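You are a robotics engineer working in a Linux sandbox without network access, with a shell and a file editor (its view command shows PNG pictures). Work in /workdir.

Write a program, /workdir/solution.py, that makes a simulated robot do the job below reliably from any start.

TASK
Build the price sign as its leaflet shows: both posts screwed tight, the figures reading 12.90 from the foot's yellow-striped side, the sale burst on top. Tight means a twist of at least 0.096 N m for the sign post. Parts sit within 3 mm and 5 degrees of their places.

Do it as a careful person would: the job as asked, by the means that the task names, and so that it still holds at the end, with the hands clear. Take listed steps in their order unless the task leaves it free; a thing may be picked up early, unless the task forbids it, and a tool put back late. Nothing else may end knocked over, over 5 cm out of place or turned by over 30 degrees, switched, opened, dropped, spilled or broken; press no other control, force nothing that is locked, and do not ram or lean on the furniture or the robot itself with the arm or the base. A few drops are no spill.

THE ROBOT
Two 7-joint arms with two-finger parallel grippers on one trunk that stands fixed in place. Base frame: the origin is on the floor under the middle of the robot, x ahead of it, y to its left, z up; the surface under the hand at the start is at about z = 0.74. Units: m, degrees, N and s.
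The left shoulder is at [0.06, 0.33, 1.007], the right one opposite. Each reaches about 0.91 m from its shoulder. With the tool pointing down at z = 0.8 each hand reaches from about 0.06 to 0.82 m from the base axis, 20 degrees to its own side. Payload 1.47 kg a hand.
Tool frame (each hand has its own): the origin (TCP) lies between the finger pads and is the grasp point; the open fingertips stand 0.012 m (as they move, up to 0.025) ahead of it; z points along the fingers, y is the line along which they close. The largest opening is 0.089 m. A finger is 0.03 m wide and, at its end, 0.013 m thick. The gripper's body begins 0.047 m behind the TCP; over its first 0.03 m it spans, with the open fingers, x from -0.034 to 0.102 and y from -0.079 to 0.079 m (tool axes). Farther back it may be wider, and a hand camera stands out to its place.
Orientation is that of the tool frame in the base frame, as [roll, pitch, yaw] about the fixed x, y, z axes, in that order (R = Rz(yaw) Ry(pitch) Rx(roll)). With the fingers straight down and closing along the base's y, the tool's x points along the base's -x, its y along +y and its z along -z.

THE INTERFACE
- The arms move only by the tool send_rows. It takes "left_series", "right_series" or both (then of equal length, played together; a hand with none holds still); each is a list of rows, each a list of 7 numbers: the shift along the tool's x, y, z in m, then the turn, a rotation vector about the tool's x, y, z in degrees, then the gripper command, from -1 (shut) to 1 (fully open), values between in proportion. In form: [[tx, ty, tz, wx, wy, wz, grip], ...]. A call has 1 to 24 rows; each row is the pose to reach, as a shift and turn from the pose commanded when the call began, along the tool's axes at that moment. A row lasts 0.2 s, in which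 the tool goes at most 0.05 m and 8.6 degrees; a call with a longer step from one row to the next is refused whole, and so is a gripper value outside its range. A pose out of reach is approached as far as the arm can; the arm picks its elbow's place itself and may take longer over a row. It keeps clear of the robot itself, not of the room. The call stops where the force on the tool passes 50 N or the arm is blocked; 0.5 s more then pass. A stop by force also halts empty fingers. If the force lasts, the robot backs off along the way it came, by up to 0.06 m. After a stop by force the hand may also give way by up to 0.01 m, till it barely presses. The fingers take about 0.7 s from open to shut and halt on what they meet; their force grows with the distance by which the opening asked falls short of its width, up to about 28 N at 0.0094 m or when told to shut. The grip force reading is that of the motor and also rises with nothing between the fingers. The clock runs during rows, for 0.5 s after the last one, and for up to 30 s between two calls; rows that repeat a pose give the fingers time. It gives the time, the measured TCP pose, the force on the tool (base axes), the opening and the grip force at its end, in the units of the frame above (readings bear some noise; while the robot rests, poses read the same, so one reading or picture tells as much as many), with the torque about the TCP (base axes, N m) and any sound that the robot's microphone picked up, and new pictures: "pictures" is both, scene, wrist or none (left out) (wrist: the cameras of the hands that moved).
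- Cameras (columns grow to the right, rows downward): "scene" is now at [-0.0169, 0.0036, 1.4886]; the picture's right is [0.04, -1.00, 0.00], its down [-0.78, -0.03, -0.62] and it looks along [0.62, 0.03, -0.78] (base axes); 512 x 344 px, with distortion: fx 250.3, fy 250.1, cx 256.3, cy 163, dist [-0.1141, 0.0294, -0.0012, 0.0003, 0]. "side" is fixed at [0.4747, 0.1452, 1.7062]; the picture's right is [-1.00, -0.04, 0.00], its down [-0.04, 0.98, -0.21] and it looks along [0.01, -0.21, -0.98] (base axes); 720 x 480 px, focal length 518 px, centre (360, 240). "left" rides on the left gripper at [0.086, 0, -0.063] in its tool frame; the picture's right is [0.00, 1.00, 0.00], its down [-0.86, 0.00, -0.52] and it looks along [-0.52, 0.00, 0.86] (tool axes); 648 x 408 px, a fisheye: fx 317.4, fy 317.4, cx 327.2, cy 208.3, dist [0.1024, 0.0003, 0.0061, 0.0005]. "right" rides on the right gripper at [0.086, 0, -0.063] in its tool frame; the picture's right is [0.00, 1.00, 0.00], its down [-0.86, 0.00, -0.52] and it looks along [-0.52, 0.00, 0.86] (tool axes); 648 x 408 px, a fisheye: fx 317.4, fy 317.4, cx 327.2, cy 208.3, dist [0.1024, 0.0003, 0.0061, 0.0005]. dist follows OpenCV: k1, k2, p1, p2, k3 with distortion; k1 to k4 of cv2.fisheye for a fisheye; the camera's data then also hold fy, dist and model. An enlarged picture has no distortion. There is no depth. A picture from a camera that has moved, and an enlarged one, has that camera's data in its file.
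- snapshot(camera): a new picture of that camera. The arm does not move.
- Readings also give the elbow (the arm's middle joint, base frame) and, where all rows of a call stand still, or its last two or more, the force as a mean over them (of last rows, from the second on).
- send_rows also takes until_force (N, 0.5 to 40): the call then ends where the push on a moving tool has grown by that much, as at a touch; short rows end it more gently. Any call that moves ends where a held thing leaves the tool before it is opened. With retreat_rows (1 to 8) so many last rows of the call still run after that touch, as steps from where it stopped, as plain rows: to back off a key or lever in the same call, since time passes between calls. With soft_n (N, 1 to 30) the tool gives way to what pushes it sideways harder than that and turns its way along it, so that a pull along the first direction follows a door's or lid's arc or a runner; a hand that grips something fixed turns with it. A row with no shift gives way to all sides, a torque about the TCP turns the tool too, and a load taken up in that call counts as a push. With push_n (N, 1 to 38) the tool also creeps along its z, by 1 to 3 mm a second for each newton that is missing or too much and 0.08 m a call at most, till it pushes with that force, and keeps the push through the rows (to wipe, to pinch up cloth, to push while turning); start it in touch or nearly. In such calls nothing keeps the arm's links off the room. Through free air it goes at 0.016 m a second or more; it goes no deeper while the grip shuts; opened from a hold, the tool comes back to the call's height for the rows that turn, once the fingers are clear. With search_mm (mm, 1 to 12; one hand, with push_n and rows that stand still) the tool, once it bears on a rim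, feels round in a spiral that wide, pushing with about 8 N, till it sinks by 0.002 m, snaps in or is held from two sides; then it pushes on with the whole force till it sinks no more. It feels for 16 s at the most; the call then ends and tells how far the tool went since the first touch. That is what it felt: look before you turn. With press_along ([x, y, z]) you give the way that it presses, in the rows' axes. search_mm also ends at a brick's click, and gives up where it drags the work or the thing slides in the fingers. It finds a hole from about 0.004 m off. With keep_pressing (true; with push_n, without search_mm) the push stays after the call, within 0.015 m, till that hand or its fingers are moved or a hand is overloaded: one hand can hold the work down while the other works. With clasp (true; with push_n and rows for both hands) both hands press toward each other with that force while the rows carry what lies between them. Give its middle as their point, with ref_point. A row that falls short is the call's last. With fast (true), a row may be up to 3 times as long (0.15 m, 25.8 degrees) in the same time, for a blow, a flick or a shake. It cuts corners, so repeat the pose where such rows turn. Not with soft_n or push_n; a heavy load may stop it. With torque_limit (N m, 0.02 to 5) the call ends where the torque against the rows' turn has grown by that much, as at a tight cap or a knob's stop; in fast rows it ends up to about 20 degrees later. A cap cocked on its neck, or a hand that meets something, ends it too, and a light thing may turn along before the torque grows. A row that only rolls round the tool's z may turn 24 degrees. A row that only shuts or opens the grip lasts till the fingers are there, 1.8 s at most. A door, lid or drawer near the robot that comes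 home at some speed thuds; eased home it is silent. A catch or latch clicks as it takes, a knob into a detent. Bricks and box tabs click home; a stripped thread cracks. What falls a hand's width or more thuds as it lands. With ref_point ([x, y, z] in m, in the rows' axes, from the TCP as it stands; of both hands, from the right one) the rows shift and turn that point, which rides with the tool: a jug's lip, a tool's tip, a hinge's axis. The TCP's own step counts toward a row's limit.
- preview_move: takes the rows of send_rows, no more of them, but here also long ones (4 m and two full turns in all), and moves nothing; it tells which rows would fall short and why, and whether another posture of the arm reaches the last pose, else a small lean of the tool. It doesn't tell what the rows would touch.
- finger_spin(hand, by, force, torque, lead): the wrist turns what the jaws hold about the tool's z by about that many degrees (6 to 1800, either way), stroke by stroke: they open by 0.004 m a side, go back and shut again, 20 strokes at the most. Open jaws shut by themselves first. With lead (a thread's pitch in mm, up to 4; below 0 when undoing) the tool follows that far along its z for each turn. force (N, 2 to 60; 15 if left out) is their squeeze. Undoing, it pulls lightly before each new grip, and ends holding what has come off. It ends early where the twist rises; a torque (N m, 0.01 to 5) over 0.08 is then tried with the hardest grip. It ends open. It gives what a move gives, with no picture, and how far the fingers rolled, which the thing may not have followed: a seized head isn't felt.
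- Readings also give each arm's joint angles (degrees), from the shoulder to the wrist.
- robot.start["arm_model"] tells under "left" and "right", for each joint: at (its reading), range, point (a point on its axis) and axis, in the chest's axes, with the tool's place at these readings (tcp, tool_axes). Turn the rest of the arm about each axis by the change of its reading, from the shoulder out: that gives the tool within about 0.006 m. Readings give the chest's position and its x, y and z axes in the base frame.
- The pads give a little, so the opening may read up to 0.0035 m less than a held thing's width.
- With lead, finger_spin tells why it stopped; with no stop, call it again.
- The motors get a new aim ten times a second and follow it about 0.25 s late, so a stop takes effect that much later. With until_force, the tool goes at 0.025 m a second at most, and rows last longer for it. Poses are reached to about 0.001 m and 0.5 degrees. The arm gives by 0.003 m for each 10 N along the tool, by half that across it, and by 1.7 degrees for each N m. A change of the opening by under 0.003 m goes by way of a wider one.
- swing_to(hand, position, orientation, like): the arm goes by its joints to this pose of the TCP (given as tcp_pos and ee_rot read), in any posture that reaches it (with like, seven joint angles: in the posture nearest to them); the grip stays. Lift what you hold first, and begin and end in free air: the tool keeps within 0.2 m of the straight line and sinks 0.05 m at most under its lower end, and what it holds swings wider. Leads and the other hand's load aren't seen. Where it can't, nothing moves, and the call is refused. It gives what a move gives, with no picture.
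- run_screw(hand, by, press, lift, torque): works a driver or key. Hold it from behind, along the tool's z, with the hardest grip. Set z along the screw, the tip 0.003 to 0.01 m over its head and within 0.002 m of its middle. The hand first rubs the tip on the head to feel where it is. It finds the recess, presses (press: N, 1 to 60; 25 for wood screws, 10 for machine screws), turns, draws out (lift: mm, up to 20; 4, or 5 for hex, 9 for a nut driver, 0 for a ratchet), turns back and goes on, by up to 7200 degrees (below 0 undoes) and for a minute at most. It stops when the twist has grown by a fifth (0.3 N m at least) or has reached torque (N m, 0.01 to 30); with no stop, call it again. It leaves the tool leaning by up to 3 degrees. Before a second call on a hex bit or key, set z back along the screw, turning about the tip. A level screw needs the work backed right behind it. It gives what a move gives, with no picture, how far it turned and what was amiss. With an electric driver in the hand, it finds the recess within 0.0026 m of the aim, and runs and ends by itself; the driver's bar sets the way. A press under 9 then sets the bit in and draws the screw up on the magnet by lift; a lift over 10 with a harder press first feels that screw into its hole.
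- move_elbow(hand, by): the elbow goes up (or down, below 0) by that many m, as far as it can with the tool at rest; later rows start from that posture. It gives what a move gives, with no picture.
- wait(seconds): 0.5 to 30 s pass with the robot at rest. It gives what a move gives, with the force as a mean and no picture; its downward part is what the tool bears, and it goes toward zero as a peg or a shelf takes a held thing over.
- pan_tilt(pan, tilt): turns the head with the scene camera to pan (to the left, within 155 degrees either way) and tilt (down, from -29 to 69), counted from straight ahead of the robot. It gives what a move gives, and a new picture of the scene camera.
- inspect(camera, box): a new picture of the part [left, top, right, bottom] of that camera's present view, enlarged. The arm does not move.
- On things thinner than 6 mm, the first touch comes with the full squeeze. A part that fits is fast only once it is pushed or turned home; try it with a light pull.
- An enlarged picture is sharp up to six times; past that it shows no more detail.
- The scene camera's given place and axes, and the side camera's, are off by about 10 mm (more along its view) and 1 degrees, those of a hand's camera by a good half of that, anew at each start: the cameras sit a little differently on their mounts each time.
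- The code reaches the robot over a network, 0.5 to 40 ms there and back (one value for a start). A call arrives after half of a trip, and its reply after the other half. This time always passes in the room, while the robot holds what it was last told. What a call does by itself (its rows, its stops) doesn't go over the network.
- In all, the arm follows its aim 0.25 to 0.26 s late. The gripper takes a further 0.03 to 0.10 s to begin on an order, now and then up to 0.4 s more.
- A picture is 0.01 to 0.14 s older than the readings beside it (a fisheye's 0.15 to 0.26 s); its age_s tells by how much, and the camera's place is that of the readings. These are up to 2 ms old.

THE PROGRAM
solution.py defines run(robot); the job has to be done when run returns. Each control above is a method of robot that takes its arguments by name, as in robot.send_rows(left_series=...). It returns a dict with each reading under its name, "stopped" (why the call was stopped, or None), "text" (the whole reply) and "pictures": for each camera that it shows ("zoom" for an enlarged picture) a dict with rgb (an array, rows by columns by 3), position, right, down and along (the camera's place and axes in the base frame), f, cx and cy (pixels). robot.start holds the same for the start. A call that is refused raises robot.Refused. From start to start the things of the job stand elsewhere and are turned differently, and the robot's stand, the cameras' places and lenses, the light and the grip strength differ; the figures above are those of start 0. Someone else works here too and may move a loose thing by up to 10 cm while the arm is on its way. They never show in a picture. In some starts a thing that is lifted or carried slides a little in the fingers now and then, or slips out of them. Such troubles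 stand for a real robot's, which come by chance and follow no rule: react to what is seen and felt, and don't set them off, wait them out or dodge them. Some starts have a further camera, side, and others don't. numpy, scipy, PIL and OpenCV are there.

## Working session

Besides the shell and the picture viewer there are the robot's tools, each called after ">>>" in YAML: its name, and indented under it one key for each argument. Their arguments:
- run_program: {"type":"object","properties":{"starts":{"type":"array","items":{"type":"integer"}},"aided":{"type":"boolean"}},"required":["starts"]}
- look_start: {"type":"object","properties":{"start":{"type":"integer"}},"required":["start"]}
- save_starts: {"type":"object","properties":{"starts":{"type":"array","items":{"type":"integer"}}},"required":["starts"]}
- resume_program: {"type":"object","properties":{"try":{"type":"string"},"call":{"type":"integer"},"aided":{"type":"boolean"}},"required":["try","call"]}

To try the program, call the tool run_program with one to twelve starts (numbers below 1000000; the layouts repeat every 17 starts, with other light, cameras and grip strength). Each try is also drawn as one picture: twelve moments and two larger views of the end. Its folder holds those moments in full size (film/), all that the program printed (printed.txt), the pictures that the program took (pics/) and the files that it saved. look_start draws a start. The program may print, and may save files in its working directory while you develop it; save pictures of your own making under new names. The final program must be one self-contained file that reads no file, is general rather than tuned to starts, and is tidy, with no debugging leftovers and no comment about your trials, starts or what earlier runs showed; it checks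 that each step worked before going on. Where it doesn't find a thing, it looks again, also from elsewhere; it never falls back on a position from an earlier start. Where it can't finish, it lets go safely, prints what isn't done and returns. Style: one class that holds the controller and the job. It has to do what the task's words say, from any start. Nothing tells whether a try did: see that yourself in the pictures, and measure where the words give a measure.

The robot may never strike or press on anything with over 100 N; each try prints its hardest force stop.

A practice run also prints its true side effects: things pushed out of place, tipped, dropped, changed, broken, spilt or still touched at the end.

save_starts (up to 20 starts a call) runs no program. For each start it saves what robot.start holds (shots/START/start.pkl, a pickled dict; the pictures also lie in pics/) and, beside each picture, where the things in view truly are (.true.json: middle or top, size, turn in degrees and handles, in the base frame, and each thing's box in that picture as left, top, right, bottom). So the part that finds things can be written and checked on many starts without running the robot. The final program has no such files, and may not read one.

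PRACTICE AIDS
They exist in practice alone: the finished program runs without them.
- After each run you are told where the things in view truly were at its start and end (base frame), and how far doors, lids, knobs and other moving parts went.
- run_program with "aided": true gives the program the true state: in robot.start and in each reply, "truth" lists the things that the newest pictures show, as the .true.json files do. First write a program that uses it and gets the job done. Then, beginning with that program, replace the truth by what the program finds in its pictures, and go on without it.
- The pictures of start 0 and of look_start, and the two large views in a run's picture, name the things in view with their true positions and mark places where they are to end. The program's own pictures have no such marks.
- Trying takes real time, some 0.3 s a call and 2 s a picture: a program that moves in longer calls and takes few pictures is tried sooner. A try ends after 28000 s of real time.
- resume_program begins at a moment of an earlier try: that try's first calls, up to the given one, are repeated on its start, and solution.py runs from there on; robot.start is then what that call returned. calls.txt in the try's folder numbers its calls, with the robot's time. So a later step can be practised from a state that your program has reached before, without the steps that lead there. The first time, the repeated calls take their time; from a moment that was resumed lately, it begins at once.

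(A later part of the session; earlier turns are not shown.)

```bash
cd /workdir && ls && cmp solution.py v31.py && wc -l geo.py see.py ctl.py eye.py job.py solution.py
```

```text
__pycache__
aid.py
build.py
core.py
ctl.py
dev.py
devjob.py
devstub.py
devx.py
drops.py
dv.py
ed.py
eye.py
feas.py
feas2.py
geo.py
jg.sh
job.py
juggle.py
lg.sh
mont.py
my
old
old2
pics
pm.py
rp.py
runs
see.py
shots
show.py
solution.py
start0
surv.py
t1.py
t10.py
t11.py
t2.py
t3.py
t4.py
t5.py
t6.py
t7.py
t8.py
t9.py
teq.py
v31.py
vis.py
   370 geo.py
   230 see.py
   218 ctl.py
   351 eye.py
   475 job.py
  1640 solution.py
  3284 total
```

```bash
cd /workdir && cat job.py | sed -n 1,330p
```

```text
from eye import *


class Job(Eyes):
    # Planning

    def bare(self, points):
        """Which points lie over the table's plain wood, or over a part that stood on it at the start."""
        disc = cv2.getStructuringElement(cv2.MORPH_ELLIPSE, (21, 21))
        wood = cv2.morphologyEx(self.overview.tints["wood"], cv2.MORPH_CLOSE, disc)
        ground = points * (1, 1, 0) + (0, 0, TABLE)
        wooden = sample(wood, project(self.overview, ground)).reshape(points.shape[:-1]) > 0.5
        return wooden & (self.outside(ground) < 0.068)

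    def table_rests(self, part, attitude, count):
        """Poses in which the part has room on the bare table, mostly near by."""
        margin = 0.028 if is_upright(attitude) else 0.008
        spots = np.array([(x, y, TABLE) for x, y in product(np.arange(0.3, 0.8, 0.02), np.arange(-0.36, 0.37, 0.02))])
        spots = spots[(self.distances(spots, [part], table=False) > margin + 0.01) & self.bare(spots)]
        ways = np.array([turn(z=yaw_of(self.rack.pose) + a) @ attitude for a in range(0, 360, 30)])
        poses = np.array([shift(*spot) @ ways for spot in spots]).reshape(-1, 4, 4)
        points = apply_each(poses, part.kind.marks)
        outward = points - points.mean(1, keepdims=True)
        fringe = points + 0.7 * margin * outward / np.linalg.norm(outward[..., :2] + 1e-9, axis=2, keepdims=True)
        poses = poses[(self.distances(points, [part], table=False).min(1) > margin) & self.bare(fringe).all(1)]
        order = spacing(poses, part.pose) + np.random.default_rng(0).exponential(1.5, len(poses))
        return list(poses[order.argsort()[:count]])

    def rests(self, part):
        """Places where the part can be put down in order to take it anew, and whether each is a socket."""
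        kind = part.kind
        berths = [berth @ turn(z=a) for berth in self.berths(part) for a in (kind.turns if kind is POST else (0, 180))]
        if kind is POST and self.load and self.load.misfits:
            berths = []
        ways = [kind.attitudes[0]] if kind in (RAIL, POST) else []
        if not is_upright(part.pose):
            ways += [kind.attitudes[1] @ turn(z=a) for a in (0, 180)]
        loose = [pose for way in ways
                 for pose in self.table_rests(part, way, 150 if kind is RAIL and is_upright(way) else 36)]
        return [(pose, True) for pose in berths] + [(pose, False) for pose in loose]

    def grasp_costs(self, part, poses, grasps):
        """Cost, by pose of the part, hand and grasp, of holding it there and of lifting it clear."""
        tools = np.array(poses)[:, None] @ np.array([grasp.pose for grasp in grasps])
        costs = np.full((len(poses), len(HANDS), len(grasps)), np.inf)
        lost, part.lost = part.lost, True
        styles = [(grasp.opening, grasp.firm) for grasp in grasps]
        for (index, hand), (opening, firm) in product(enumerate(HANDS), set(styles)):
            chosen = np.array([style == (opening, firm) for style in styles]) & (tools[..., 2, 2] < -0.1)
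            for rise in (0, part.kind.depth + HOVER):
                if chosen.any():
                    cost = self.strain(hand, shift(z=rise) @ tools[chosen], opening, margin=0 if firm else -0.0015)
                    costs[:, index][chosen] = cost + (costs[:, index][chosen] if rise else 0)
                    chosen[chosen] = np.isfinite(cost)
        part.lost = lost
        return costs + 4 * (1 - np.abs(tools[:, None, :, 2, 2])) + [0 if grasp.firm else 3 for grasp in grasps]

    def plan(self, part, relay=True, aside=False):
        """The cheapest first move towards the part's seat: straight there, or to a rest on the way."""
        kind = part.kind
        grasps = kind.grasps + ([Record(**vars(self.load), pose=self.load.grasp)] if self.load else [])
        takes = [part.pose]
        if kind is RAIL and is_upright(part.pose):
            takes += [part.pose @ shift(z=0.03) @ turn(x=a) @ shift(z=-0.028) for a in (-16, -8, 8, 16)]
        if kind is BURST and is_upright(part.pose):
            takes += [shift(*part.pose[:3, 3]) @ turn(z=yaw_of(part.pose)) @ turn(x=a * kind.play) for a in (-1, 0, 1)]
        take = self.grasp_costs(part, takes, grasps)
        take[1:] += 3
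        if self.load:
            take[:] = np.inf
            take[0, HANDS.index(self.hand), -1] = 0
        goals = [(self.seat_of(part) @ turn(z=a), True) for a in kind.turns]
        costs = self.grasp_costs(part, [pose for pose, _ in goals], grasps)
        costs[..., [not grasp.firm for grasp in grasps]] = np.inf
        onward = costs.min(0)
        final = not aside and np.isfinite(take.min(0) + onward).any()
        if not final and relay and (goals := self.rests(part) or goals):
            poses = np.array([pose for pose, _ in goals])
            holding = self.grasp_costs(part, poses, grasps) + 2 * spacing(poses, part.pose)[:, None, None]
            holding[[not socket for _, socket in goals]] += 1
            if self.load:
                onward[:, -1] = np.inf
            else:
                holding[alike(poses, part.pose, 0.015)] = np.inf
            for _ in range(3):
                costs = holding + (holding + onward).min((1, 2), keepdims=True) + 5
                onward = np.minimum(onward, costs.min(0))
        total = costs + take.min(0)
        goal, hand, grasp = np.unravel_index(total.argmin(), total.shape)
        return Record(cost=total.min(), hand=HANDS[hand], grasp=grasps[grasp], final=final, onward=onward,
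                      take=inverse(part.pose) @ takes[take[:, hand, grasp].argmin()],
                      goal=goals[goal][0], socket=goals[goal][1])

    def slides(self, part):
        """Poses to which a lying part can be slid straight, on what it lies on or down from that to the table."""
        marks = apply(part.pose, np.vstack([part.kind.weight, part.kind.marks]))
        marks[:, 2] = np.maximum(marks[:, 2], middle_of(part)[2] + 0.001)
        least = min(0.002, self.distances(marks, [part], table=False).min() - 0.001)
        for heading in range(0, 360, 15):
            for length in np.arange(0.015, 0.16, 0.015):
                way = turn(z=heading)[:3, 0] * length
                if self.distances(marks + way, [part], table=False).min() < least:
                    break
                pose, ground = shift(*way) @ part.pose, (marks + way) * (1, 1, 0) + (0, 0, TABLE + 0.003)
                borne = self.distances(ground, [part], table=False) == 0
                if borne[0]:
                    yield pose
                elif not borne.any() and self.bare(ground).all():
                    yield set_on(part.kind, laid_level(part.kind, pose), TABLE)

    def bearing_point(self, part, heading, lead):
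        """Where the fingertips move a lying part: on it, that far ahead of its centre; without a lead, behind it."""
        kind, centre = part.kind, apply(part.pose, part.kind.weight)
        half_height = np.min(np.ptp(kind.corners, axis=0) / (2 * np.abs(part.pose[2, :3]) + 1e-9))
        if lead is not None:
            return centre + heading * lead * kind.face + (0, 0, half_height)
        marks = apply(part.pose, kind.marks) - centre
        in_line = marks[np.abs(np.cross(marks, heading)[:, 2]) < 0.014]
        return centre + heading * (np.min(in_line @ heading, initial=0) - 0.012) + (0, 0, 0.002 - half_height)

    def best_slide(self, part, onward):
        """A way to slide the part with the shut fingertips to where it can be taken, or at least has more room."""
        kind, poses = part.kind, np.array(list(self.slides(part)))
        if not len(poses):
            return None
        points = poses[:, :3, :3] @ kind.weight + poses[:, :3, 3]
        ways = (points - apply(part.pose, kind.weight)) * (1, 1, 0)
        takes = self.grasp_costs(part, poses, kind.grasps) + onward
        choices = np.isfinite(takes).sum((1, 2))
        costs = np.minimum(takes.min((1, 2)), 60) + 12 / (0.5 + choices) + 15 * np.linalg.norm(ways, axis=1)
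        costs -= 60 * np.minimum(0.1, self.distances(points + (0, 0, 0.06), [part], table=False))
        for lead, way in product((None, 0, 0.5, 1), ways[costs.argsort()[:max(30, np.count_nonzero(choices))]]):
            presses = shift(*self.bearing_point(part, unit(way), lead)) @ PRESSES
            behind = lead is None
            way = way + 0.01 * behind * unit(way)
            stages = [(presses, None if behind else part), (presses @ shift(z=-0.04), None)]
            stages += [(shift(*way * share) @ presses, part) for share in (1, 0.7, 0.4, 0.2)]
            strains = np.tile(3 * presses[:, 2, 2], (len(HANDS), 1))
            for (hand, strain), (stage, target) in product(zip(HANDS, strains), stages):
                if (open_to := np.isfinite(strain)).any():
                    strain[open_to] += self.strain(hand, stage[open_to], 0, target)
            if np.isfinite(strains).any():
                hand, press = np.unravel_index(strains.argmin(), strains.shape)
                return Record(hand=HANDS[hand], press=presses[press], way=way, behind=behind)
        return None

    def spin_pose(self, hand, post):
        """Where the hand has room to turn a quarter each way round the seated post, and at what cost."""
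        poses = np.array([self.seat_of(post) @ pinch((0, 0, 0.024), a, 0) for a in range(0, 360, 10)])
        costs = self.strain(hand, poses, 0.03, post)
        windows = np.max([np.roll(costs, k) for k in range(-9, 10)], 0) + costs
        return windows.min(), poses[windows.argmin()]

    def hardship(self, foot_pose):
        """How hard the posts and the burst would be to fit with the foot standing there."""
        before = [(thing, thing.pose) for thing in self.things]
        self.foot.pose = foot_pose
        cost = sum(min(self.spin_pose(hand, post)[0] for hand in HANDS) for post in self.posts)
        for part in self.steps[:-1]:
            part.pose = self.seat_of(part)
        self.burst.pose = shift(x=0.005) @ self.burst.pose
        if np.isfinite(cost):
            cost += self.plan(self.burst, relay=False).cost
        for thing, pose in before:
            thing.pose = pose
        return cost

    def stretch(self, foot_pose):
        """The larger of the studs' distances from the nearer shoulder."""
        shoulders = np.array([arm.points[0][:2] for arm in self.arms.values()])
        return max(np.linalg.norm(apply(foot_pose, (x, 0, 0))[:2] - shoulders, axis=1).min() for x in STUDS)

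    def pulls(self):
        """Ways to draw the foot along by a stud; it trails behind the hand like a cart."""
        rim = np.array([(x, y, 0.005) for x in np.linspace(-0.1, 0.1, 11) for y in np.linspace(-0.045, 0.045, 5)])

        def room(pose, *without):
            return self.distances(apply(pose, rim), (self.foot, *without), table=False).min()

        least = min(0.012, room(self.foot.pose) - 0.001)
        for stud, heading in product(STUDS, range(0, 360, 15)):
            way, pose, blocked = turn(z=heading)[:3, 0], self.foot.pose, False
            grips = np.array([hand_pose((0, 0, 0), heading + side) for side in (-90, 90)])
            for length in np.arange(0.015, 0.14, 0.015):
                swerve = np.degrees(0.015 * (way @ pose[:3, 1]) / FOOT_TRAIL) * np.sign(stud)
                pose = shift(*way * 0.015) @ pose @ shift(x=stud) @ turn(z=swerve) @ shift(x=-stud)
                if room(pose, self.rail) < least:
                    break
                blocked = blocked or room(pose) < least
                cost = 10 * length + 1.5 * blocked + 200 * max(0, self.stretch(pose) - 0.68)
                yield Record(stud=(stud, 0, FOOT_TOP + FINGERTIP + 0.002), way=way * length, grips=grips, pose=pose,
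                             blocked=blocked, cost=cost)

    def best_pull(self):
        found = []
        for pull in sorted(self.pulls(), key=lambda pull: pull.cost):
            grips = shift(*apply(self.foot.pose, pull.stud)) @ pull.grips
            ends = shift(*pull.way) @ grips
            costs = np.array([self.strain(hand, grips, 0.03) + self.strain(hand, ends, 0.008, self.foot)
                              for hand in HANDS])
            if np.isfinite(costs).any():
                hand, side = np.unravel_index(costs.argmin(), costs.shape)
                pull.hand, pull.grip = HANDS[hand], pull.grips[side]
                pull.cost += min(20, self.hardship(pull.pose))
                found.append(pull)
                if len(found) == 24:
                    break
        return min(found, key=lambda pull: pull.cost, default=None)

    # Handling the parts

    def grip(self, thing, grasp_at, width, opening):
        """Comes down on the thing and shuts the fingers on it; grasp_at gives the tool's pose as the thing stands."""
        self.jaws(opening)
        self.reach(shift(z=0.035) @ grasp_at() @ shift(z=-0.02))
        if thing in (self.foot, self.rail):
            self.confirm(thing)
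        goal = grasp_at()
        self.settle(shift(z=0.01) @ goal @ shift(z=-0.02))
        if self.line(goal, 0.005, until_force=4):
            self.rise(0.001)
        else:
            self.settle(goal)
        if gap(self.tool(), goal)[0] > 0.005 or abs(self.jaws(0) - width) > 0.003:
            self.shunned[self.hand].append((goal, 1.5))
            raise Mishap(f"the fingers missed the {thing.kind.name}")

    def withdraw(self):
        """Takes the open fingers back off the part and up."""
        self.line(self.tool() @ shift(z=-0.02), 0.01)
        self.rise(0.04)

    def take(self, part, move):
        grasp = move.grasp
        self.grip(part, lambda: part.pose @ move.take @ grasp.pose, grasp.width, grasp.opening)
        self.load = Record(part=part, grasp=grasp.pose, width=grasp.width, opening=grasp.opening, firm=grasp.firm,
                           misfits=0)
        self.rise(part.kind.depth + HOVER)

    def lower(self, part, move, place):
        """Lowers the held part into the place, feeling round if it meets the rim; returns whether it is in."""
        goal = place @ self.load.grasp
        depth = part.kind.depth if move.socket else 0
        above, below = shift(z=depth + 0.003) @ goal, shift(z=-0.025) @ goal
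        if not self.line(above, 0.005, until_force=3):
            self.settle(above)
            self.line(below, 0.002, until_force=3)
        if not move.socket:
            return True
        bottom = goal[2, 3] + THREAD * (part.kind is POST and move.final)
        entered = bottom + 0.003 if part.kind is RAIL else above[2, 3] - 0.006
        if bottom + 0.002 < self.tool()[2, 3] < above[2, 3] + 0.001:
            self.line(below, 0.002, until_force=4)
        height = self.tool()[2, 3]
        if height > above[2, 3] + 0.001:
            self.load.grasp = shift(z=height - above[2, 3] + 0.003) @ self.load.grasp
            self.load.misfits += 2 * (part.kind is POST)
        elif height > entered:
            stopped = self.rows([self.tool()] * 2, push_n=6, search_mm=4, press_along=(-self.tool()[2, :3]).tolist())
            return self.tool()[2, 3] < entered or part.kind is not RAIL and "sank" in (stopped or "")
        return height < entered

    def put(self, part, move):
        """Carries the held part to the move's goal and lets go of it there, if it goes in."""
        load, place = self.load, move.goal
        turned = inverse(self.seat_of(part)) @ place @ turn(z=(0, 0.7, -0.7)[load.misfits % 3])
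        hover = shift(z=part.kind.depth + HOVER)
        self.reach(shift(z=0.025 * (part.kind is POST and load.firm)) @ hover @ place @ load.grasp)
        if move.final:
            self.confirm(self.foot)
            if part.base is self.rail:
                self.glance(self.rail)
            place = self.seat_of(part) @ turned
        if part.kind is not POST:
            self.gauge()
        self.settle(hover @ place @ load.grasp)
        if not self.lower(part, move, place) and load.misfits < 5:
            load.misfits += 1
            return self.rise(part.kind.depth + HOVER)
        part.pose, self.load = place, None
        self.jaws(min(load.opening, load.width + 0.012))
        if part.kind is POST and move.final:
            self.screw(part)
        self.withdraw()

    def screw(self, post):
        """Turns the post, which stands between the open fingers, till it is tight."""
        pose = self.spin_pose(self.hand, post)[1]
        pose[:2, 3] = self.tool()[:2, 3]
        if self.swing(shift(z=self.tool()[2, 3] - pose[2, 3]) @ pose):
            self.settle(pose)
        for _ in range(2):
            stopped = self.call("finger_spin", hand=self.hand, by=1440, lead=1.25, torque=0.14)["stopped"]
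            post.tight = "torque" in (stopped or "")
            if post.tight:
                break
        self.jaws(0.036)

    def tighten(self, post):
        """Screws in a post that stands loose on its stud."""
        self.use(min(HANDS, key=lambda hand: self.spin_pose(hand, post)[0]))
        self.grip(post, lambda: self.spin_pose(self.hand, post)[1], 0.02, 0.036)
        self.jaws(0.032)
        self.screw(post)
        self.withdraw()

    def slide(self, part, onward):
        """Slides a lying part that the fingers cannot take to a better place."""
        move = None if self.load or is_upright(part.pose) else self.best_slide(part, onward)
        if move is None:
            raise Unfinished(f"the {part.kind.name} cannot be brought to its place")
        self.use(move.hand)
        self.jaws(0)
        self.reach(move.press @ shift(z=-0.04))
        self.settle(move.press @ shift(z=-0.012))
        touched = self.line(shift(z=-0.006) @ move.press, 0.002, until_force=2)
        if move.behind:
            self.rise(0.001 if touched else 0.006)
            self.line(shift(*move.way) @ self.tool(), 0.005, until_force=8)
        elif touched:
            path = between(self.tool(), shift(*move.way) @ self.tool(), 0.007)
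            self.rows(path, push_n=3, press_along=(-self.tool()[2, :3]).tolist())
        part.pose = shift(*move.way * (0.8 if move.behind else 0.4)) @ part.pose
        self.rise(0.004)
        self.withdraw()

    def at_seat(self, part):
        flips = [UPRIGHT] if part.kind is TILE else [UPRIGHT, shift(z=THREAD)] if part.kind is POST else part.kind.flips
        return any(sits(part.kind, part.pose, self.seat_of(part) @ flip) for flip in flips)
```

```bash
cd /workdir && sed -n 330,480p job.py
```

```text
    def check(self, part):
        """Measures the part and notes whether it is in its place in the sign."""
        self.locate(part)
        part.placed = self.at_seat(part) and (part.kind is not POST or part.tight)
        if part.placed and part is self.rail and part.pose[:3, 0] @ self.foot.pose[:3, 0] < 0:
            part.pose = part.pose @ turn(z=180)
        return part.placed

    def advance(self, part, aside=False):
        """Moves the part into its seat, or one step towards it."""
        if not self.load:
            if not part.lost:
                self.use(self.plan(part, aside=aside).hand)
            if self.check(part):
                return
        if not self.load and part.kind is POST and self.at_seat(part):
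            self.tighten(part)
        else:
            move = self.plan(part, aside=aside)
            if np.isinf(move.cost):
                return self.slide(part, move.onward)
            self.use(move.hand)
            if not self.load:
                self.take(part, move)
            self.put(part, move)
            if self.load or not move.final:
                return
        if not self.check(part):
            raise Mishap(f"the {part.kind.name} is not in its place")

    def draw_foot_near(self):
        """Draws the foot a step towards the robot if the arms could not work on it; returns whether it may stay."""
        if self.hardship(self.foot.pose) < 6 and self.stretch(self.foot.pose) < 0.7:
            return True
        pull = self.best_pull()
        if pull is None:
            return True
        if pull.blocked:
            self.things.append(Record(kind=FOOT, pose=pull.pose, lost=False))
            try:
                self.advance(self.rail, aside=True)
            finally:
                self.things.pop()
            return False
        self.use(pull.hand)
        self.grip(self.foot, lambda: shift(*apply(self.foot.pose, pull.stud)) @ pull.grip, 0.008, 0.024)
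        self.line(shift(*pull.way) @ self.tool(), 0.006)
        self.jaws(0.03)
        self.withdraw()
        self.foot.pose = pull.pose
        self.follow_foot()
        self.locate(self.foot)
        return False

    def review(self):
        """Measures the foot, and every part on the posts, anew."""
        before = self.foot.pose
        self.locate(self.foot)
        if not is_near(before, self.foot.pose, 0.01, 5) and not all(post.placed for post in self.posts):
            self.within_reach = False
        for part in self.steps[len(self.posts):]:
            if part.placed and not self.load:
                self.check(part)

    def set_down(self):
        """Lowers whatever is between the fingers till it touches something, and lets go of it."""
        self.load = None
        if self.opening[self.hand] == 0 and self.reading("gripper_width") > 0.003:
            self.line(shift(z=-0.2) @ self.tool(), 0.005, until_force=2)
        self.jaws(self.reading("gripper_width") + 0.014)
        if self.tool()[2, 3] < TABLE + 0.25:
            self.withdraw()

    def recover(self):
        """After a mishap: gets the hand clear and sees how the sign stands."""
        if self.load:
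            self.rise(0.03)
        else:
            self.set_down()
        for part in self.steps:
            if part.lost:
                self.locate(part)
        self.review()

    def get_ready(self):
        """Surveys the table, with the head turned another way each time that this fails."""
        for pan in (0, 12, -12, 6, -6):
            with suppress(Mishap, Unfinished, self.robot.Refused):
                return self.survey(pan)
        raise Unfinished("the things on the table cannot be made out")

    def lay_out(self):
        """Gives each part its seat, and lists the parts in the leaflet's order."""
        figures = [self.tiles[figure] for figure in SOCKETS]
        for post, x in zip(self.posts, STUDS):
            post.base, post.seat, post.tight = self.foot, shift(x, 0, FOOT_TOP), False
        self.rail.base, self.rail.seat = self.foot, shift(z=FOOT_TOP + POST_BODY)
        for part, x in zip(figures + [self.burst], [*SOCKETS.values(), 0]):
            part.base, part.seat = self.rail, shift(x, 0, SOCKET_FLOOR)
        self.steps = self.posts + [self.rail] + figures + [self.burst]

    def work(self):
        """Does the next thing that is to do; returns whether the sign is finished."""
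        part = next((part for part in self.steps if not part.placed), None)
        if self.load:
            held = self.load.part
            self.advance(held, aside=self.load.misfits >= 3 or held is not part or not self.within_reach)
        elif not self.within_reach:
            self.within_reach = self.draw_foot_near()
        elif part:
            self.advance(part)
        else:
            self.review()
            return all(part.placed for part in self.steps)
        return False

    def build(self):
        """Works till the sign is finished, and starts afresh from what it sees after each mishap."""
        self.get_ready()
        self.lay_out()
        trouble = None
        for _ in range(70):
            try:
                if trouble:
                    self.recover()
                    trouble = None
                if self.work():
                    return
            except (Mishap, self.robot.Refused) as mishap:
                trouble = mishap
                self.log("MISHAP", mishap)
        raise Unfinished(trouble or "the parts do not stay in their places")

    def run(self):
        try:
            self.build()
            print("The sign is built.")
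        except Unfinished as reason:
            missing = [f"tile {part.figure}" if part.kind is TILE else part.kind.name
                       for part in self.steps if not part.placed]
            print(f"Not done, because {reason}. Still to be fitted: {', '.join(missing) or 'everything'}.")
            with suppress(self.robot.Refused):
                self.set_down()
        with suppress(Mishap, Unfinished, self.robot.Refused):
            self.park()
```

```bash
cd /workdir && cat eye.py
```

```text
from ctl import *


class Eyes(Controller):
    # Taking pictures

    def turn_head(self, pan, tilt):
        picture = self.call("pan_tilt", pan=pan, tilt=tilt)["pictures"]["scene"]
        axes = np.transpose([picture[axis] for axis in ("right", "down", "along")])
        self.head = shift(*picture["position"])
        self.head[:3, :3] = Rotation.from_matrix(axes).as_matrix()

    def robot_solids(self, hand, camera):
        """Solids that enclose what the camera can see of this arm."""
        fingers, body = hand_spheres(self.reading("gripper_width", hand))
        groups = [fingers[fingers[:, 1] * side > 0] for side in (-1, 1)]
        groups += [ball[None] for ball in body if camera != hand or ball[0] < 0.05]
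        rays = np.array([ray for ray in product((-1, 0, 1), repeat=3) if any(ray)])
        rays = 1.15 * rays / np.linalg.norm(rays, axis=1, keepdims=True)
        solids = [apply(self.tool(hand), np.vstack([ball[:3] + ball[3] * rays for ball in group])) for group in groups]
        if camera == "scene":
            joints = arm_chain(self.arms[hand], self.reading("joint angles", hand)[None])[0][0]
            solids += [np.vstack([joints[k] + 0.075 * rays for k in link]) for link in ((1, 3), (3, 5))]
        return solids

    def view(self, camera, point, radius):
        """An enlarged picture of what lies within the radius of the point."""
        pose = (self.head if camera == "scene" else self.tool(camera) @ HAND_CAMERA) @ self.mounts[camera]
        lens, local = self.lenses[camera], apply(inverse(pose), point)
        aside = np.hypot(*local[:2]) + 1e-9
        angle = np.arctan2(aside, local[2])
        half = max(45, lens.f * np.arctan(radius / np.linalg.norm(local)))
        pixel = np.clip(lens.centre + lens.f * angle * (1 + 0.15 * angle ** 2) * local[:2] / aside, 0, lens.size)
        box = [int(edge) for corner in (pixel - half, pixel + half) for edge in np.clip(corner, 0, lens.size)]
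        picture = self.call("inspect", camera=camera, box=box)["pictures"]["zoom"]
        rgb = np.ascontiguousarray(picture["rgb"], np.uint8)
        centre = np.array([picture["cx"], picture["cy"]])
        view = Record(rgb=rgb, tints=tints(rgb), camera=pose, f=picture["f"], centre=centre)
        solids = [solid for hand in HANDS if camera in ("scene", hand) for solid in self.robot_solids(hand, camera)]
        ahead = [project(view, solid) for solid in solids if apply(inverse(pose), solid)[:, 2].min() > 0.01]
        view.free = cv2.erode(~silhouette(rgb.shape[:2], ahead), np.ones((5, 5)), borderValue=0)
        return view

    def views_of(self, thing, count, distance=0.21, radius=None, taken=()):
        """Pictures of the thing by the working hand, from sides that differ from each other and from those taken."""
        point, views = middle_of(thing), []
        ways = np.array(list(product(range(0, 360, 20), (32, 47, 60, 72), (0, 0.07, 0.15))))
        poses = np.array([view_pose(point, azimuth, elevation, distance + extra) for azimuth, elevation, extra in ways])
        cameras = (poses @ HAND_CAMERA)[:, :3, 3]
        sights = unit(cameras - point)
        looks = looks_of(thing.kind, thing.pose)
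        marks = apply(thing.pose, np.vstack([solid for solids in looks.values() for solid in solids]))
        opening = self.reading("gripper_width") if self.load else FULL_OPENING
        costs = self.strain(self.hand, poses, opening, margin=0.025, load=self.load)
        costs += 14 * ways[:, 2] + 0.7 * (ways[:, 1] < 40)
        if thing.kind in (TILE, BURST):
            costs += 1.5 * ramp(np.abs(sights @ thing.pose[:3, 1]), 0.35, 0.1)
        for index in np.flatnonzero(np.isfinite(costs)):
            costs[index] += 5 * hidden(cameras[index], marks, self.others(thing)).mean()
            if "pale" in looks:
                backdrop = marks - sights[index] * (marks[:, 2:] - TABLE) / sights[index, 2]
                costs[index] += 1.5 * hidden(cameras[index], backdrop, [self.leaflet]).mean()
        while len(views) < count and np.isfinite(costs).any():
            overlap = [3 * ramp(sights @ unit(view.camera[:3, 3] - point), 0.45, 1) ** 2 for view in [*taken, *views]]
            front = 1.5 * ramp(sights @ thing.pose[:3, 1], -0.5, -0.2) * (thing.kind is TILE and not overlap)
            turning = np.array([gap(self.tool(), pose)[1] for pose in poses]) / 400
            index = np.argmin(costs + sum(overlap) + front + turning)
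            costs[index] = np.inf
            if self.travel(poses[index]):
                if self.opening[self.hand] < FULL_OPENING and not self.load:
                    self.jaws(FULL_OPENING)
                views.append(self.view(self.hand, point, radius or thing.kind.radius + 0.05))
        return views

    # Finding things

    def guesses(self, views, thing, point, radius, step, count):
        """Likely poses of the thing within the radius of the point, with their scores, best first."""
        kind, found = thing.kind, []
        views = [without_lookalikes(view, kind, self.others(thing)) for view in views]
        pitch = min(15, np.degrees(6 * step / min(kind.radius, 0.25)))
        may_have_fallen = kind.grasps and self.steps
        for attitude, height in product(kind.attitudes, (0, 0.016)) if may_have_fallen else [(kind.attitudes[0], 0)]:
            yaws = [0] if kind is POST and is_upright(attitude) else np.arange(0, 360, pitch)
            poses = [shift(*point[:2], TABLE + height) @ turn(z=yaw) @ attitude for yaw in yaws]
            for _, pose in search(views, kind, poses, radius, step, count):
                spot = pose @ inverse(attitude)
                finer = [spot @ turn(z=a * pitch / 2) @ attitude for a in range(-3, 4)]
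                found += search(views, kind, finer, 7 * step, 0.6 * step)
        return sorted(found, key=lambda guess: -guess[0])

    def spot(self, thing):
        """Takes the thing's place from the head's overview, or from a look to either side if that doesn't show it."""
        thing.lost = True
        for pan in (0, 25, -25):
            point = np.array([0.55, pan / 100, TABLE])
            if pan:
                self.turn_head(pan, 48)
            view = self.view("scene", point, 0.6) if pan else self.overview
            score, thing.pose = self.guesses([view], thing, point, 0.45, 0.004, 3)[0]
            if score > 0.4:
                thing.lost = False
                return
        raise Mishap(f"the {thing.kind.name} is not to be seen")

    def patches(self, point):
        """Spots that cover the work area, the nearest to the point first."""
        spots = np.array([(x, y, TABLE) for x, y in product(np.arange(0.3, 1, 0.16), np.arange(-0.56, 0.6, 0.16))])
        spots = spots[self.outside(spots) < 0.12]
        return spots[np.argsort(np.linalg.norm(spots - point, axis=1))]

    def likely(self, thing, guesses, least, count):
        """The best of the guesses that lie in the work area, one for each spot."""
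        chosen = []
        for score, pose in sorted(guesses, key=lambda guess: -guess[0]):
            middle = apply(pose, thing.kind.middle)
            apart = all(np.linalg.norm(middle - other) > 0.035 for other, _ in chosen)
            if score > least and apart and self.outside(middle) < 0.15:
                chosen.append((middle, pose))
        return [pose for _, pose in chosen[:count]]

    def head_guesses(self, thing, spots, count):
        """Likely poses of the thing in close looks that the head takes at these spots."""
        self.park()
        self.turn_head(0, 48)
        guesses = []
        for spot in spots:
            guesses += self.guesses([self.view("scene", spot, thing.kind.radius + 0.15)], thing, spot, 0.11, 0.0025, 2)
        yield from self.likely(thing, guesses, 0.3, count)

    def hand_guesses(self, thing, spots):
        """Likely poses of the thing in pictures that the hands take of these spots."""
        for spot in spots:
            self.use(self.nearer_hand(spot))
            views = self.views_of(Record(kind=RAIL, pose=shift(*spot)), 2, 0.3, 0.2)
            guesses = [guess for view in views for guess in self.guesses([view], thing, spot, 0.13, 0.0025, 1)]
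            yield from self.likely(thing, guesses, 0.35, 2)

    def remount(self, camera, views, marks, spread, reaches, mount_spread):
        """Corrects the camera's place on its mount till its views fit the things."""
        move = adjust(views, marks, self.others(), spread, reaches, mount_spread=mount_spread)
        self.mounts[camera] = self.mounts[camera] @ move

    def calibrate(self, hand):
        """Finds how the hand's camera sits on its mount, from pictures of the foot, the rail and the rack."""
        self.use(hand)
        marks, views = [self.foot, self.rail, self.rack], []
        looks = (self.rack, 3, 0.22), (self.rail, 1, 0.3), (self.foot, 1, 0.32), (self.foot, 2, 0.23)
        for thing, count, distance in looks:
            views += self.views_of(thing, count, distance, 0.65 * distance, views[-1:])
        before = self.foot.pose[:3, 3] + self.rail.pose[:3, 3]
        self.remount(hand, views, marks[:2], ON_TABLE, (80, 80, 60, 40, 24), (7, 7, 7, 0.4, 0.4, 0.4))
        self.rack.pose = shift(*(self.foot.pose[:3, 3] + self.rail.pose[:3, 3] - before) / 2) @ self.rack.pose
        self.remount(hand, views, marks, ON_TABLE, (30, 20, 12, 6, 3, 3), (7, 7, 7, 1, 1, 1))
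        if min(agreement(views, thing, self.others())[0] for thing in marks) < 0.5:
            self.mounts[hand] = np.eye(4)
            raise Mishap("the pictures of the table disagree")
        return views

    def read_rack(self, views):
        """The pose of each figure's tile in the rack; a tile that the views don't show well gets a closer look."""
        def scores(poses):
            return np.array([[legibility(views, pose, figure, self.others()) for pose in poses] for figure in STROKES])

        sides = [[self.rack.pose @ flip @ shift(x, 0, HOLDER_FLOOR) for x in RACK_SLOTS] for flip in RACK.flips]
        poses = max(sides, key=lambda poses: scores(poses).max(0).sum())
        for pose, score in zip(poses, scores(poses).max(0)):
            if score < 0.7:
                self.use(self.nearer_hand(pose[:3, 3]))
                views = views + self.views_of(Record(kind=TILE, pose=pose), 1)
        table = scores(poses)
        rows, columns = linear_sum_assignment(-table)
        if min(score for figure, score in zip(STROKES, table[rows, columns]) if figure in SOCKETS) < 0.55:
            raise Mishap("the figures cannot be read")
        return {figure: poses[column] for figure, column in zip(STROKES, columns)}

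    def survey(self, pan=0):
        """Finds all things on the table and calibrates the three cameras on them."""
        def thing(kind, pose=None, **traits):
            self.things.append(Record(kind=kind, pose=pose, lost=pose is None, placed=False, doubt=None, **traits))
            return self.things[-1]

        for hand in HANDS:
            self.hand = hand
            self.park()
        self.things = []
        self.turn_head(pan, 48)
        self.overview = self.view("scene", (0.55, 0, TABLE), 0.6)
        self.leaflet, self.rack, self.foot, self.rail = map(thing, (LEAFLET, FULL_RACK, FOOT, RAIL))
        self.stand, self.holder = thing(FULL_STAND), thing(FULL_HOLDER)
        for found in self.things[:-1]:
            self.spot(found)
        self.holder.pose = self.rack.pose
        self.holder.pose = next(self.head_guesses(self.holder, self.patches(middle_of(self.rack)), 1), self.rack.pose)
        self.holder.lost = False
        views = [view for hand in HANDS[::-1] for view in self.calibrate(hand)]
        marks = [self.foot, self.rail, self.rack]
        for chosen, reaches in ((marks[:2], (24, 16, 10)), (marks, (6, 4, 3))):
            self.remount("scene", [self.overview], chosen, (0,) * 6, reaches, (7, 7, 12, 1, 1, 1))
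        self.spot(self.leaflet)
        adjust([self.overview], [self.leaflet], self.others(), ON_TABLE, (4, 3))
        self.spot(self.stand)
        self.holder.lost = True
        for found in (self.holder, self.stand):
            self.locate(found)
        self.stand.pose = shift(*self.stand.pose[:2, 3], TABLE) @ turn(z=yaw_of(self.stand.pose))
        self.park()
        self.turn_head(0, 48)
        views += [self.view("scene", apply(self.rack.pose, (x, 0, 0.04)), 0.12) for x in (-0.1, 0.1)]
        self.tiles = {figure: thing(TILE, pose, figure=figure) for figure, pose in self.read_rack(views).items()}
        self.posts = [thing(POST, self.holder.pose @ shift(x, 0, HOLDER_FLOOR)) for x in PEGS]
        self.burst = thing(BURST, self.stand.pose @ shift(z=HOLDER_FLOOR))
        self.rack.kind, self.holder.kind, self.stand.kind = RACK, HOLDER, STAND

    def seat_of(self, part):
        return part.base.pose @ part.seat

    def follow_foot(self):
        """Has the fitted parts go where the foot now is."""
        for part in self.steps:
            part.pose = self.seat_of(part) if part.placed else part.pose

    def berths(self, part):
        """The free places of the part's holder."""
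        holder, places = {TILE.name: (self.rack, RACK_SLOTS), POST.name: (self.holder, PEGS),
                          BURST.name: (self.stand, [0])}.get(part.kind.name, (self.rack, []))
        spots = [holder.pose @ shift(x, 0, HOLDER_FLOOR) for x in places]
        return [spot for spot in spots if all(np.linalg.norm(middle_of(other) - apply(spot, other.kind.middle)) > 0.02
                                              for other in self.others(part) if other.kind is part.kind)]

    def sockets(self, part):
        """All places that hold the part upright: in its holder, and in the sign as far as that is built."""
        like = [step for step in self.steps if step.kind is part.kind and (step is part or not step.placed)]
        seats = [self.seat_of(step) for step in like if step.base is self.foot or step.base.placed]
        return self.berths(part) + seats + [shift(z=THREAD) @ seat for seat in seats if part.kind is POST]

    def fit(self, views, thing, start, reaches):
        """The thing's outline fitted to the views from this pose, and set into the socket or on the level it is at."""
        kind, others, trial = thing.kind, self.others(thing), Record(kind=thing.kind, pose=start)

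        def rated(trial, favour=0.0):
            twin = any(np.linalg.norm(middle_of(other) - middle_of(trial)) < 0.012
                       for other in others if other.kind is kind)
            trial.share, trial.evidence = (0, -np.inf) if twin else agreement(views, trial, others, favour)
            return trial

        def socketed(pose):
            places = [place @ flip for place, flip in product(self.sockets(thing), kind.flips)]
            places = [place for place in places if sits(kind, pose, place)]
            if not places:
                return None
            held = Record(kind=kind, pose=min(places, key=lambda place: np.linalg.norm(place[:3, 3] - pose[:3, 3])))
            adjust(views, [held], others, (2, 2, 0, kind.play, 0, kind is RAIL), (12, 8, 4, 3), held.pose)
            return rated(held, 0.1)

        if not kind.grasps:
            adjust(views, [trial], others, (25, 25, 0, kind.play, 0, 4), reaches, start)
            return rated(trial)
        standing_post = kind is POST and is_upright(start)
        adjust(views, [trial], others, ANYHOW[:3] + (0,) * 3 if standing_post else ANYHOW, reaches)
        if kind is POST:
            trial.pose = unrolled(trial.pose)
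        if held := socketed(trial.pose):
            return held
        if (level := levelled(kind, trial.pose)) is not None:
            trial.pose = level
            adjust(views, [trial], others, (3, 3, 0, 0, 0, 0 if standing_post else 3), (4, 3))
        return max(filter(None, (rated(trial), socketed(start))), key=lambda trial: trial.evidence)

    def accept(self, views, thing, trial):
        """Takes over the measured pose; a tile is turned the way that its figure shows."""
        thing.pose, thing.lost = trial.pose, False
        if thing.kind is TILE:
            scores = [legibility(views, trial.pose @ flip, thing.figure, self.others(thing)) for flip in TILE.flips]
            thing.pose = trial.pose @ TILE.flips[np.argmax(np.add(scores, (0.02, 0, 0, 0)))]
        if thing is self.foot:
            self.follow_foot()

    def examine(self, thing):
        """Measures the thing from close by; False if it isn't near where it was thought to be."""
        views = self.views_of(thing, 2)
        if len(views) < 2 and not self.load:
            self.use(HANDS[self.hand == "left"])
            views += self.views_of(thing, 2 - len(views), taken=views)
        if not views:
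            return False
        best = self.fit(views, thing, thing.pose, (24, 12, 6, 3))
        if best.share < 0.6 or thing.lost or gap(best.pose, thing.pose)[0] > 0.004:
            views += self.views_of(thing, 1, 0.24, thing.kind.radius + 0.09, views)
            point = middle_of(thing)
            starts = [thing.pose, best.pose]
            starts += [pose for _, pose in self.guesses(views, thing, point, 0.08, 0.002, 2)[:6]]
            starts += [place for place in self.sockets(thing) if np.linalg.norm(place[:3, 3] - point) < 0.15]
            trials = [self.fit(views, thing, start, (36, 24, 16, 10, 6, 3)) for start in starts]
            best = max(trials, key=lambda trial: trial.evidence)
        if best.share < thing.kind.least_share:
            return False
        self.accept(views, thing, best)
        return True

    def locate(self, thing):
        """Measures the thing; if it isn't where it was, looks for it with the head and then with the hands."""
        if not thing.lost and self.examine(thing):
            return
        thing.lost, thing.placed = True, False
        last, spots = thing.pose, self.patches(middle_of(thing))
        for guesses in (self.head_guesses(thing, spots, 2), [last], self.hand_guesses(thing, spots)):
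            for guess in guesses:
                thing.pose = guess
                if self.examine(thing):
                    return
        raise Unfinished(f"the {thing.kind.name} cannot be found")

    def glance(self, thing):
        """Refines the thing's place by a picture from where the hand is; returns how well that bears the place out."""
        view = self.view(self.hand, middle_of(thing), thing.kind.radius + 0.04)
        trial, others = Record(kind=thing.kind, pose=thing.pose), self.others(thing)
        adjust([view], [trial], others, (1, 1, 0, 0, 0, 0.5) if thing.placed else (4, 4, 0, 0, 0, 2))
        share = agreement([view], trial, others)[0] * (gap(trial.pose, thing.pose)[0] < 0.004)
        if share > 0.62:
            self.accept([view], thing, trial)
        return share

    def confirm(self, thing):
        """Checks that the thing has stayed put; a poor picture will do if a closer look has borne out one like it."""
        pose, doubt = thing.pose, thing.doubt
        least = 0.6 * doubt.share if doubt and gap(doubt.pose, pose)[0] < 0.004 else 0.62
        share = self.glance(thing)
        thing.doubt = Record(pose=pose, share=share) if share < least else None
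        if thing.doubt:
            raise Mishap(f"the {thing.kind.name} is not where it was")

    def gauge(self):
        """Measures how far the held part has slid and turned between the fingers, if the picture shows it."""
        load, tool = self.load, self.tool()
        kind, others = load.part.kind, self.others(load.part)
        view = self.view(self.hand, middle_of(load.part), kind.radius + 0.04)
        views, trials = [without_lookalikes(view, kind, others)], []
        pads = tool @ shift(z=FINGERTIP - 0.01) @ turn(y=np.degrees(np.arctan2(-tool[2, 0], -tool[2, 2])))
        swivel = 0.1 if load.firm and kind is not RAIL else 5
        for slide, angle in product(np.arange(0, 0.034, 0.004), (0, -8, 8) if swivel > 1 else (0,)):
            trial = Record(kind=kind, pose=pads @ turn(y=angle) @ inverse(pads) @ shift(z=-slide) @ load.part.pose)
            adjust(views, [trial], others, (0.3, 0.7, 2, 0, swivel, 0), pivot=pads)
            trial.share, trial.evidence = agreement(views, trial, others)
            trials.append(trial)
        most = max(trial.evidence for trial in trials)
        best = next(trial for trial in trials if trial.evidence >= most - 0.08 * abs(most) - 1)
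        if best.share > 0.5:
            grasp = inverse(best.pose) @ tool
            load.grasp = grasp @ shift(y=(inverse(grasp) @ load.grasp)[1, 3])
        return best.share > 0.5
```

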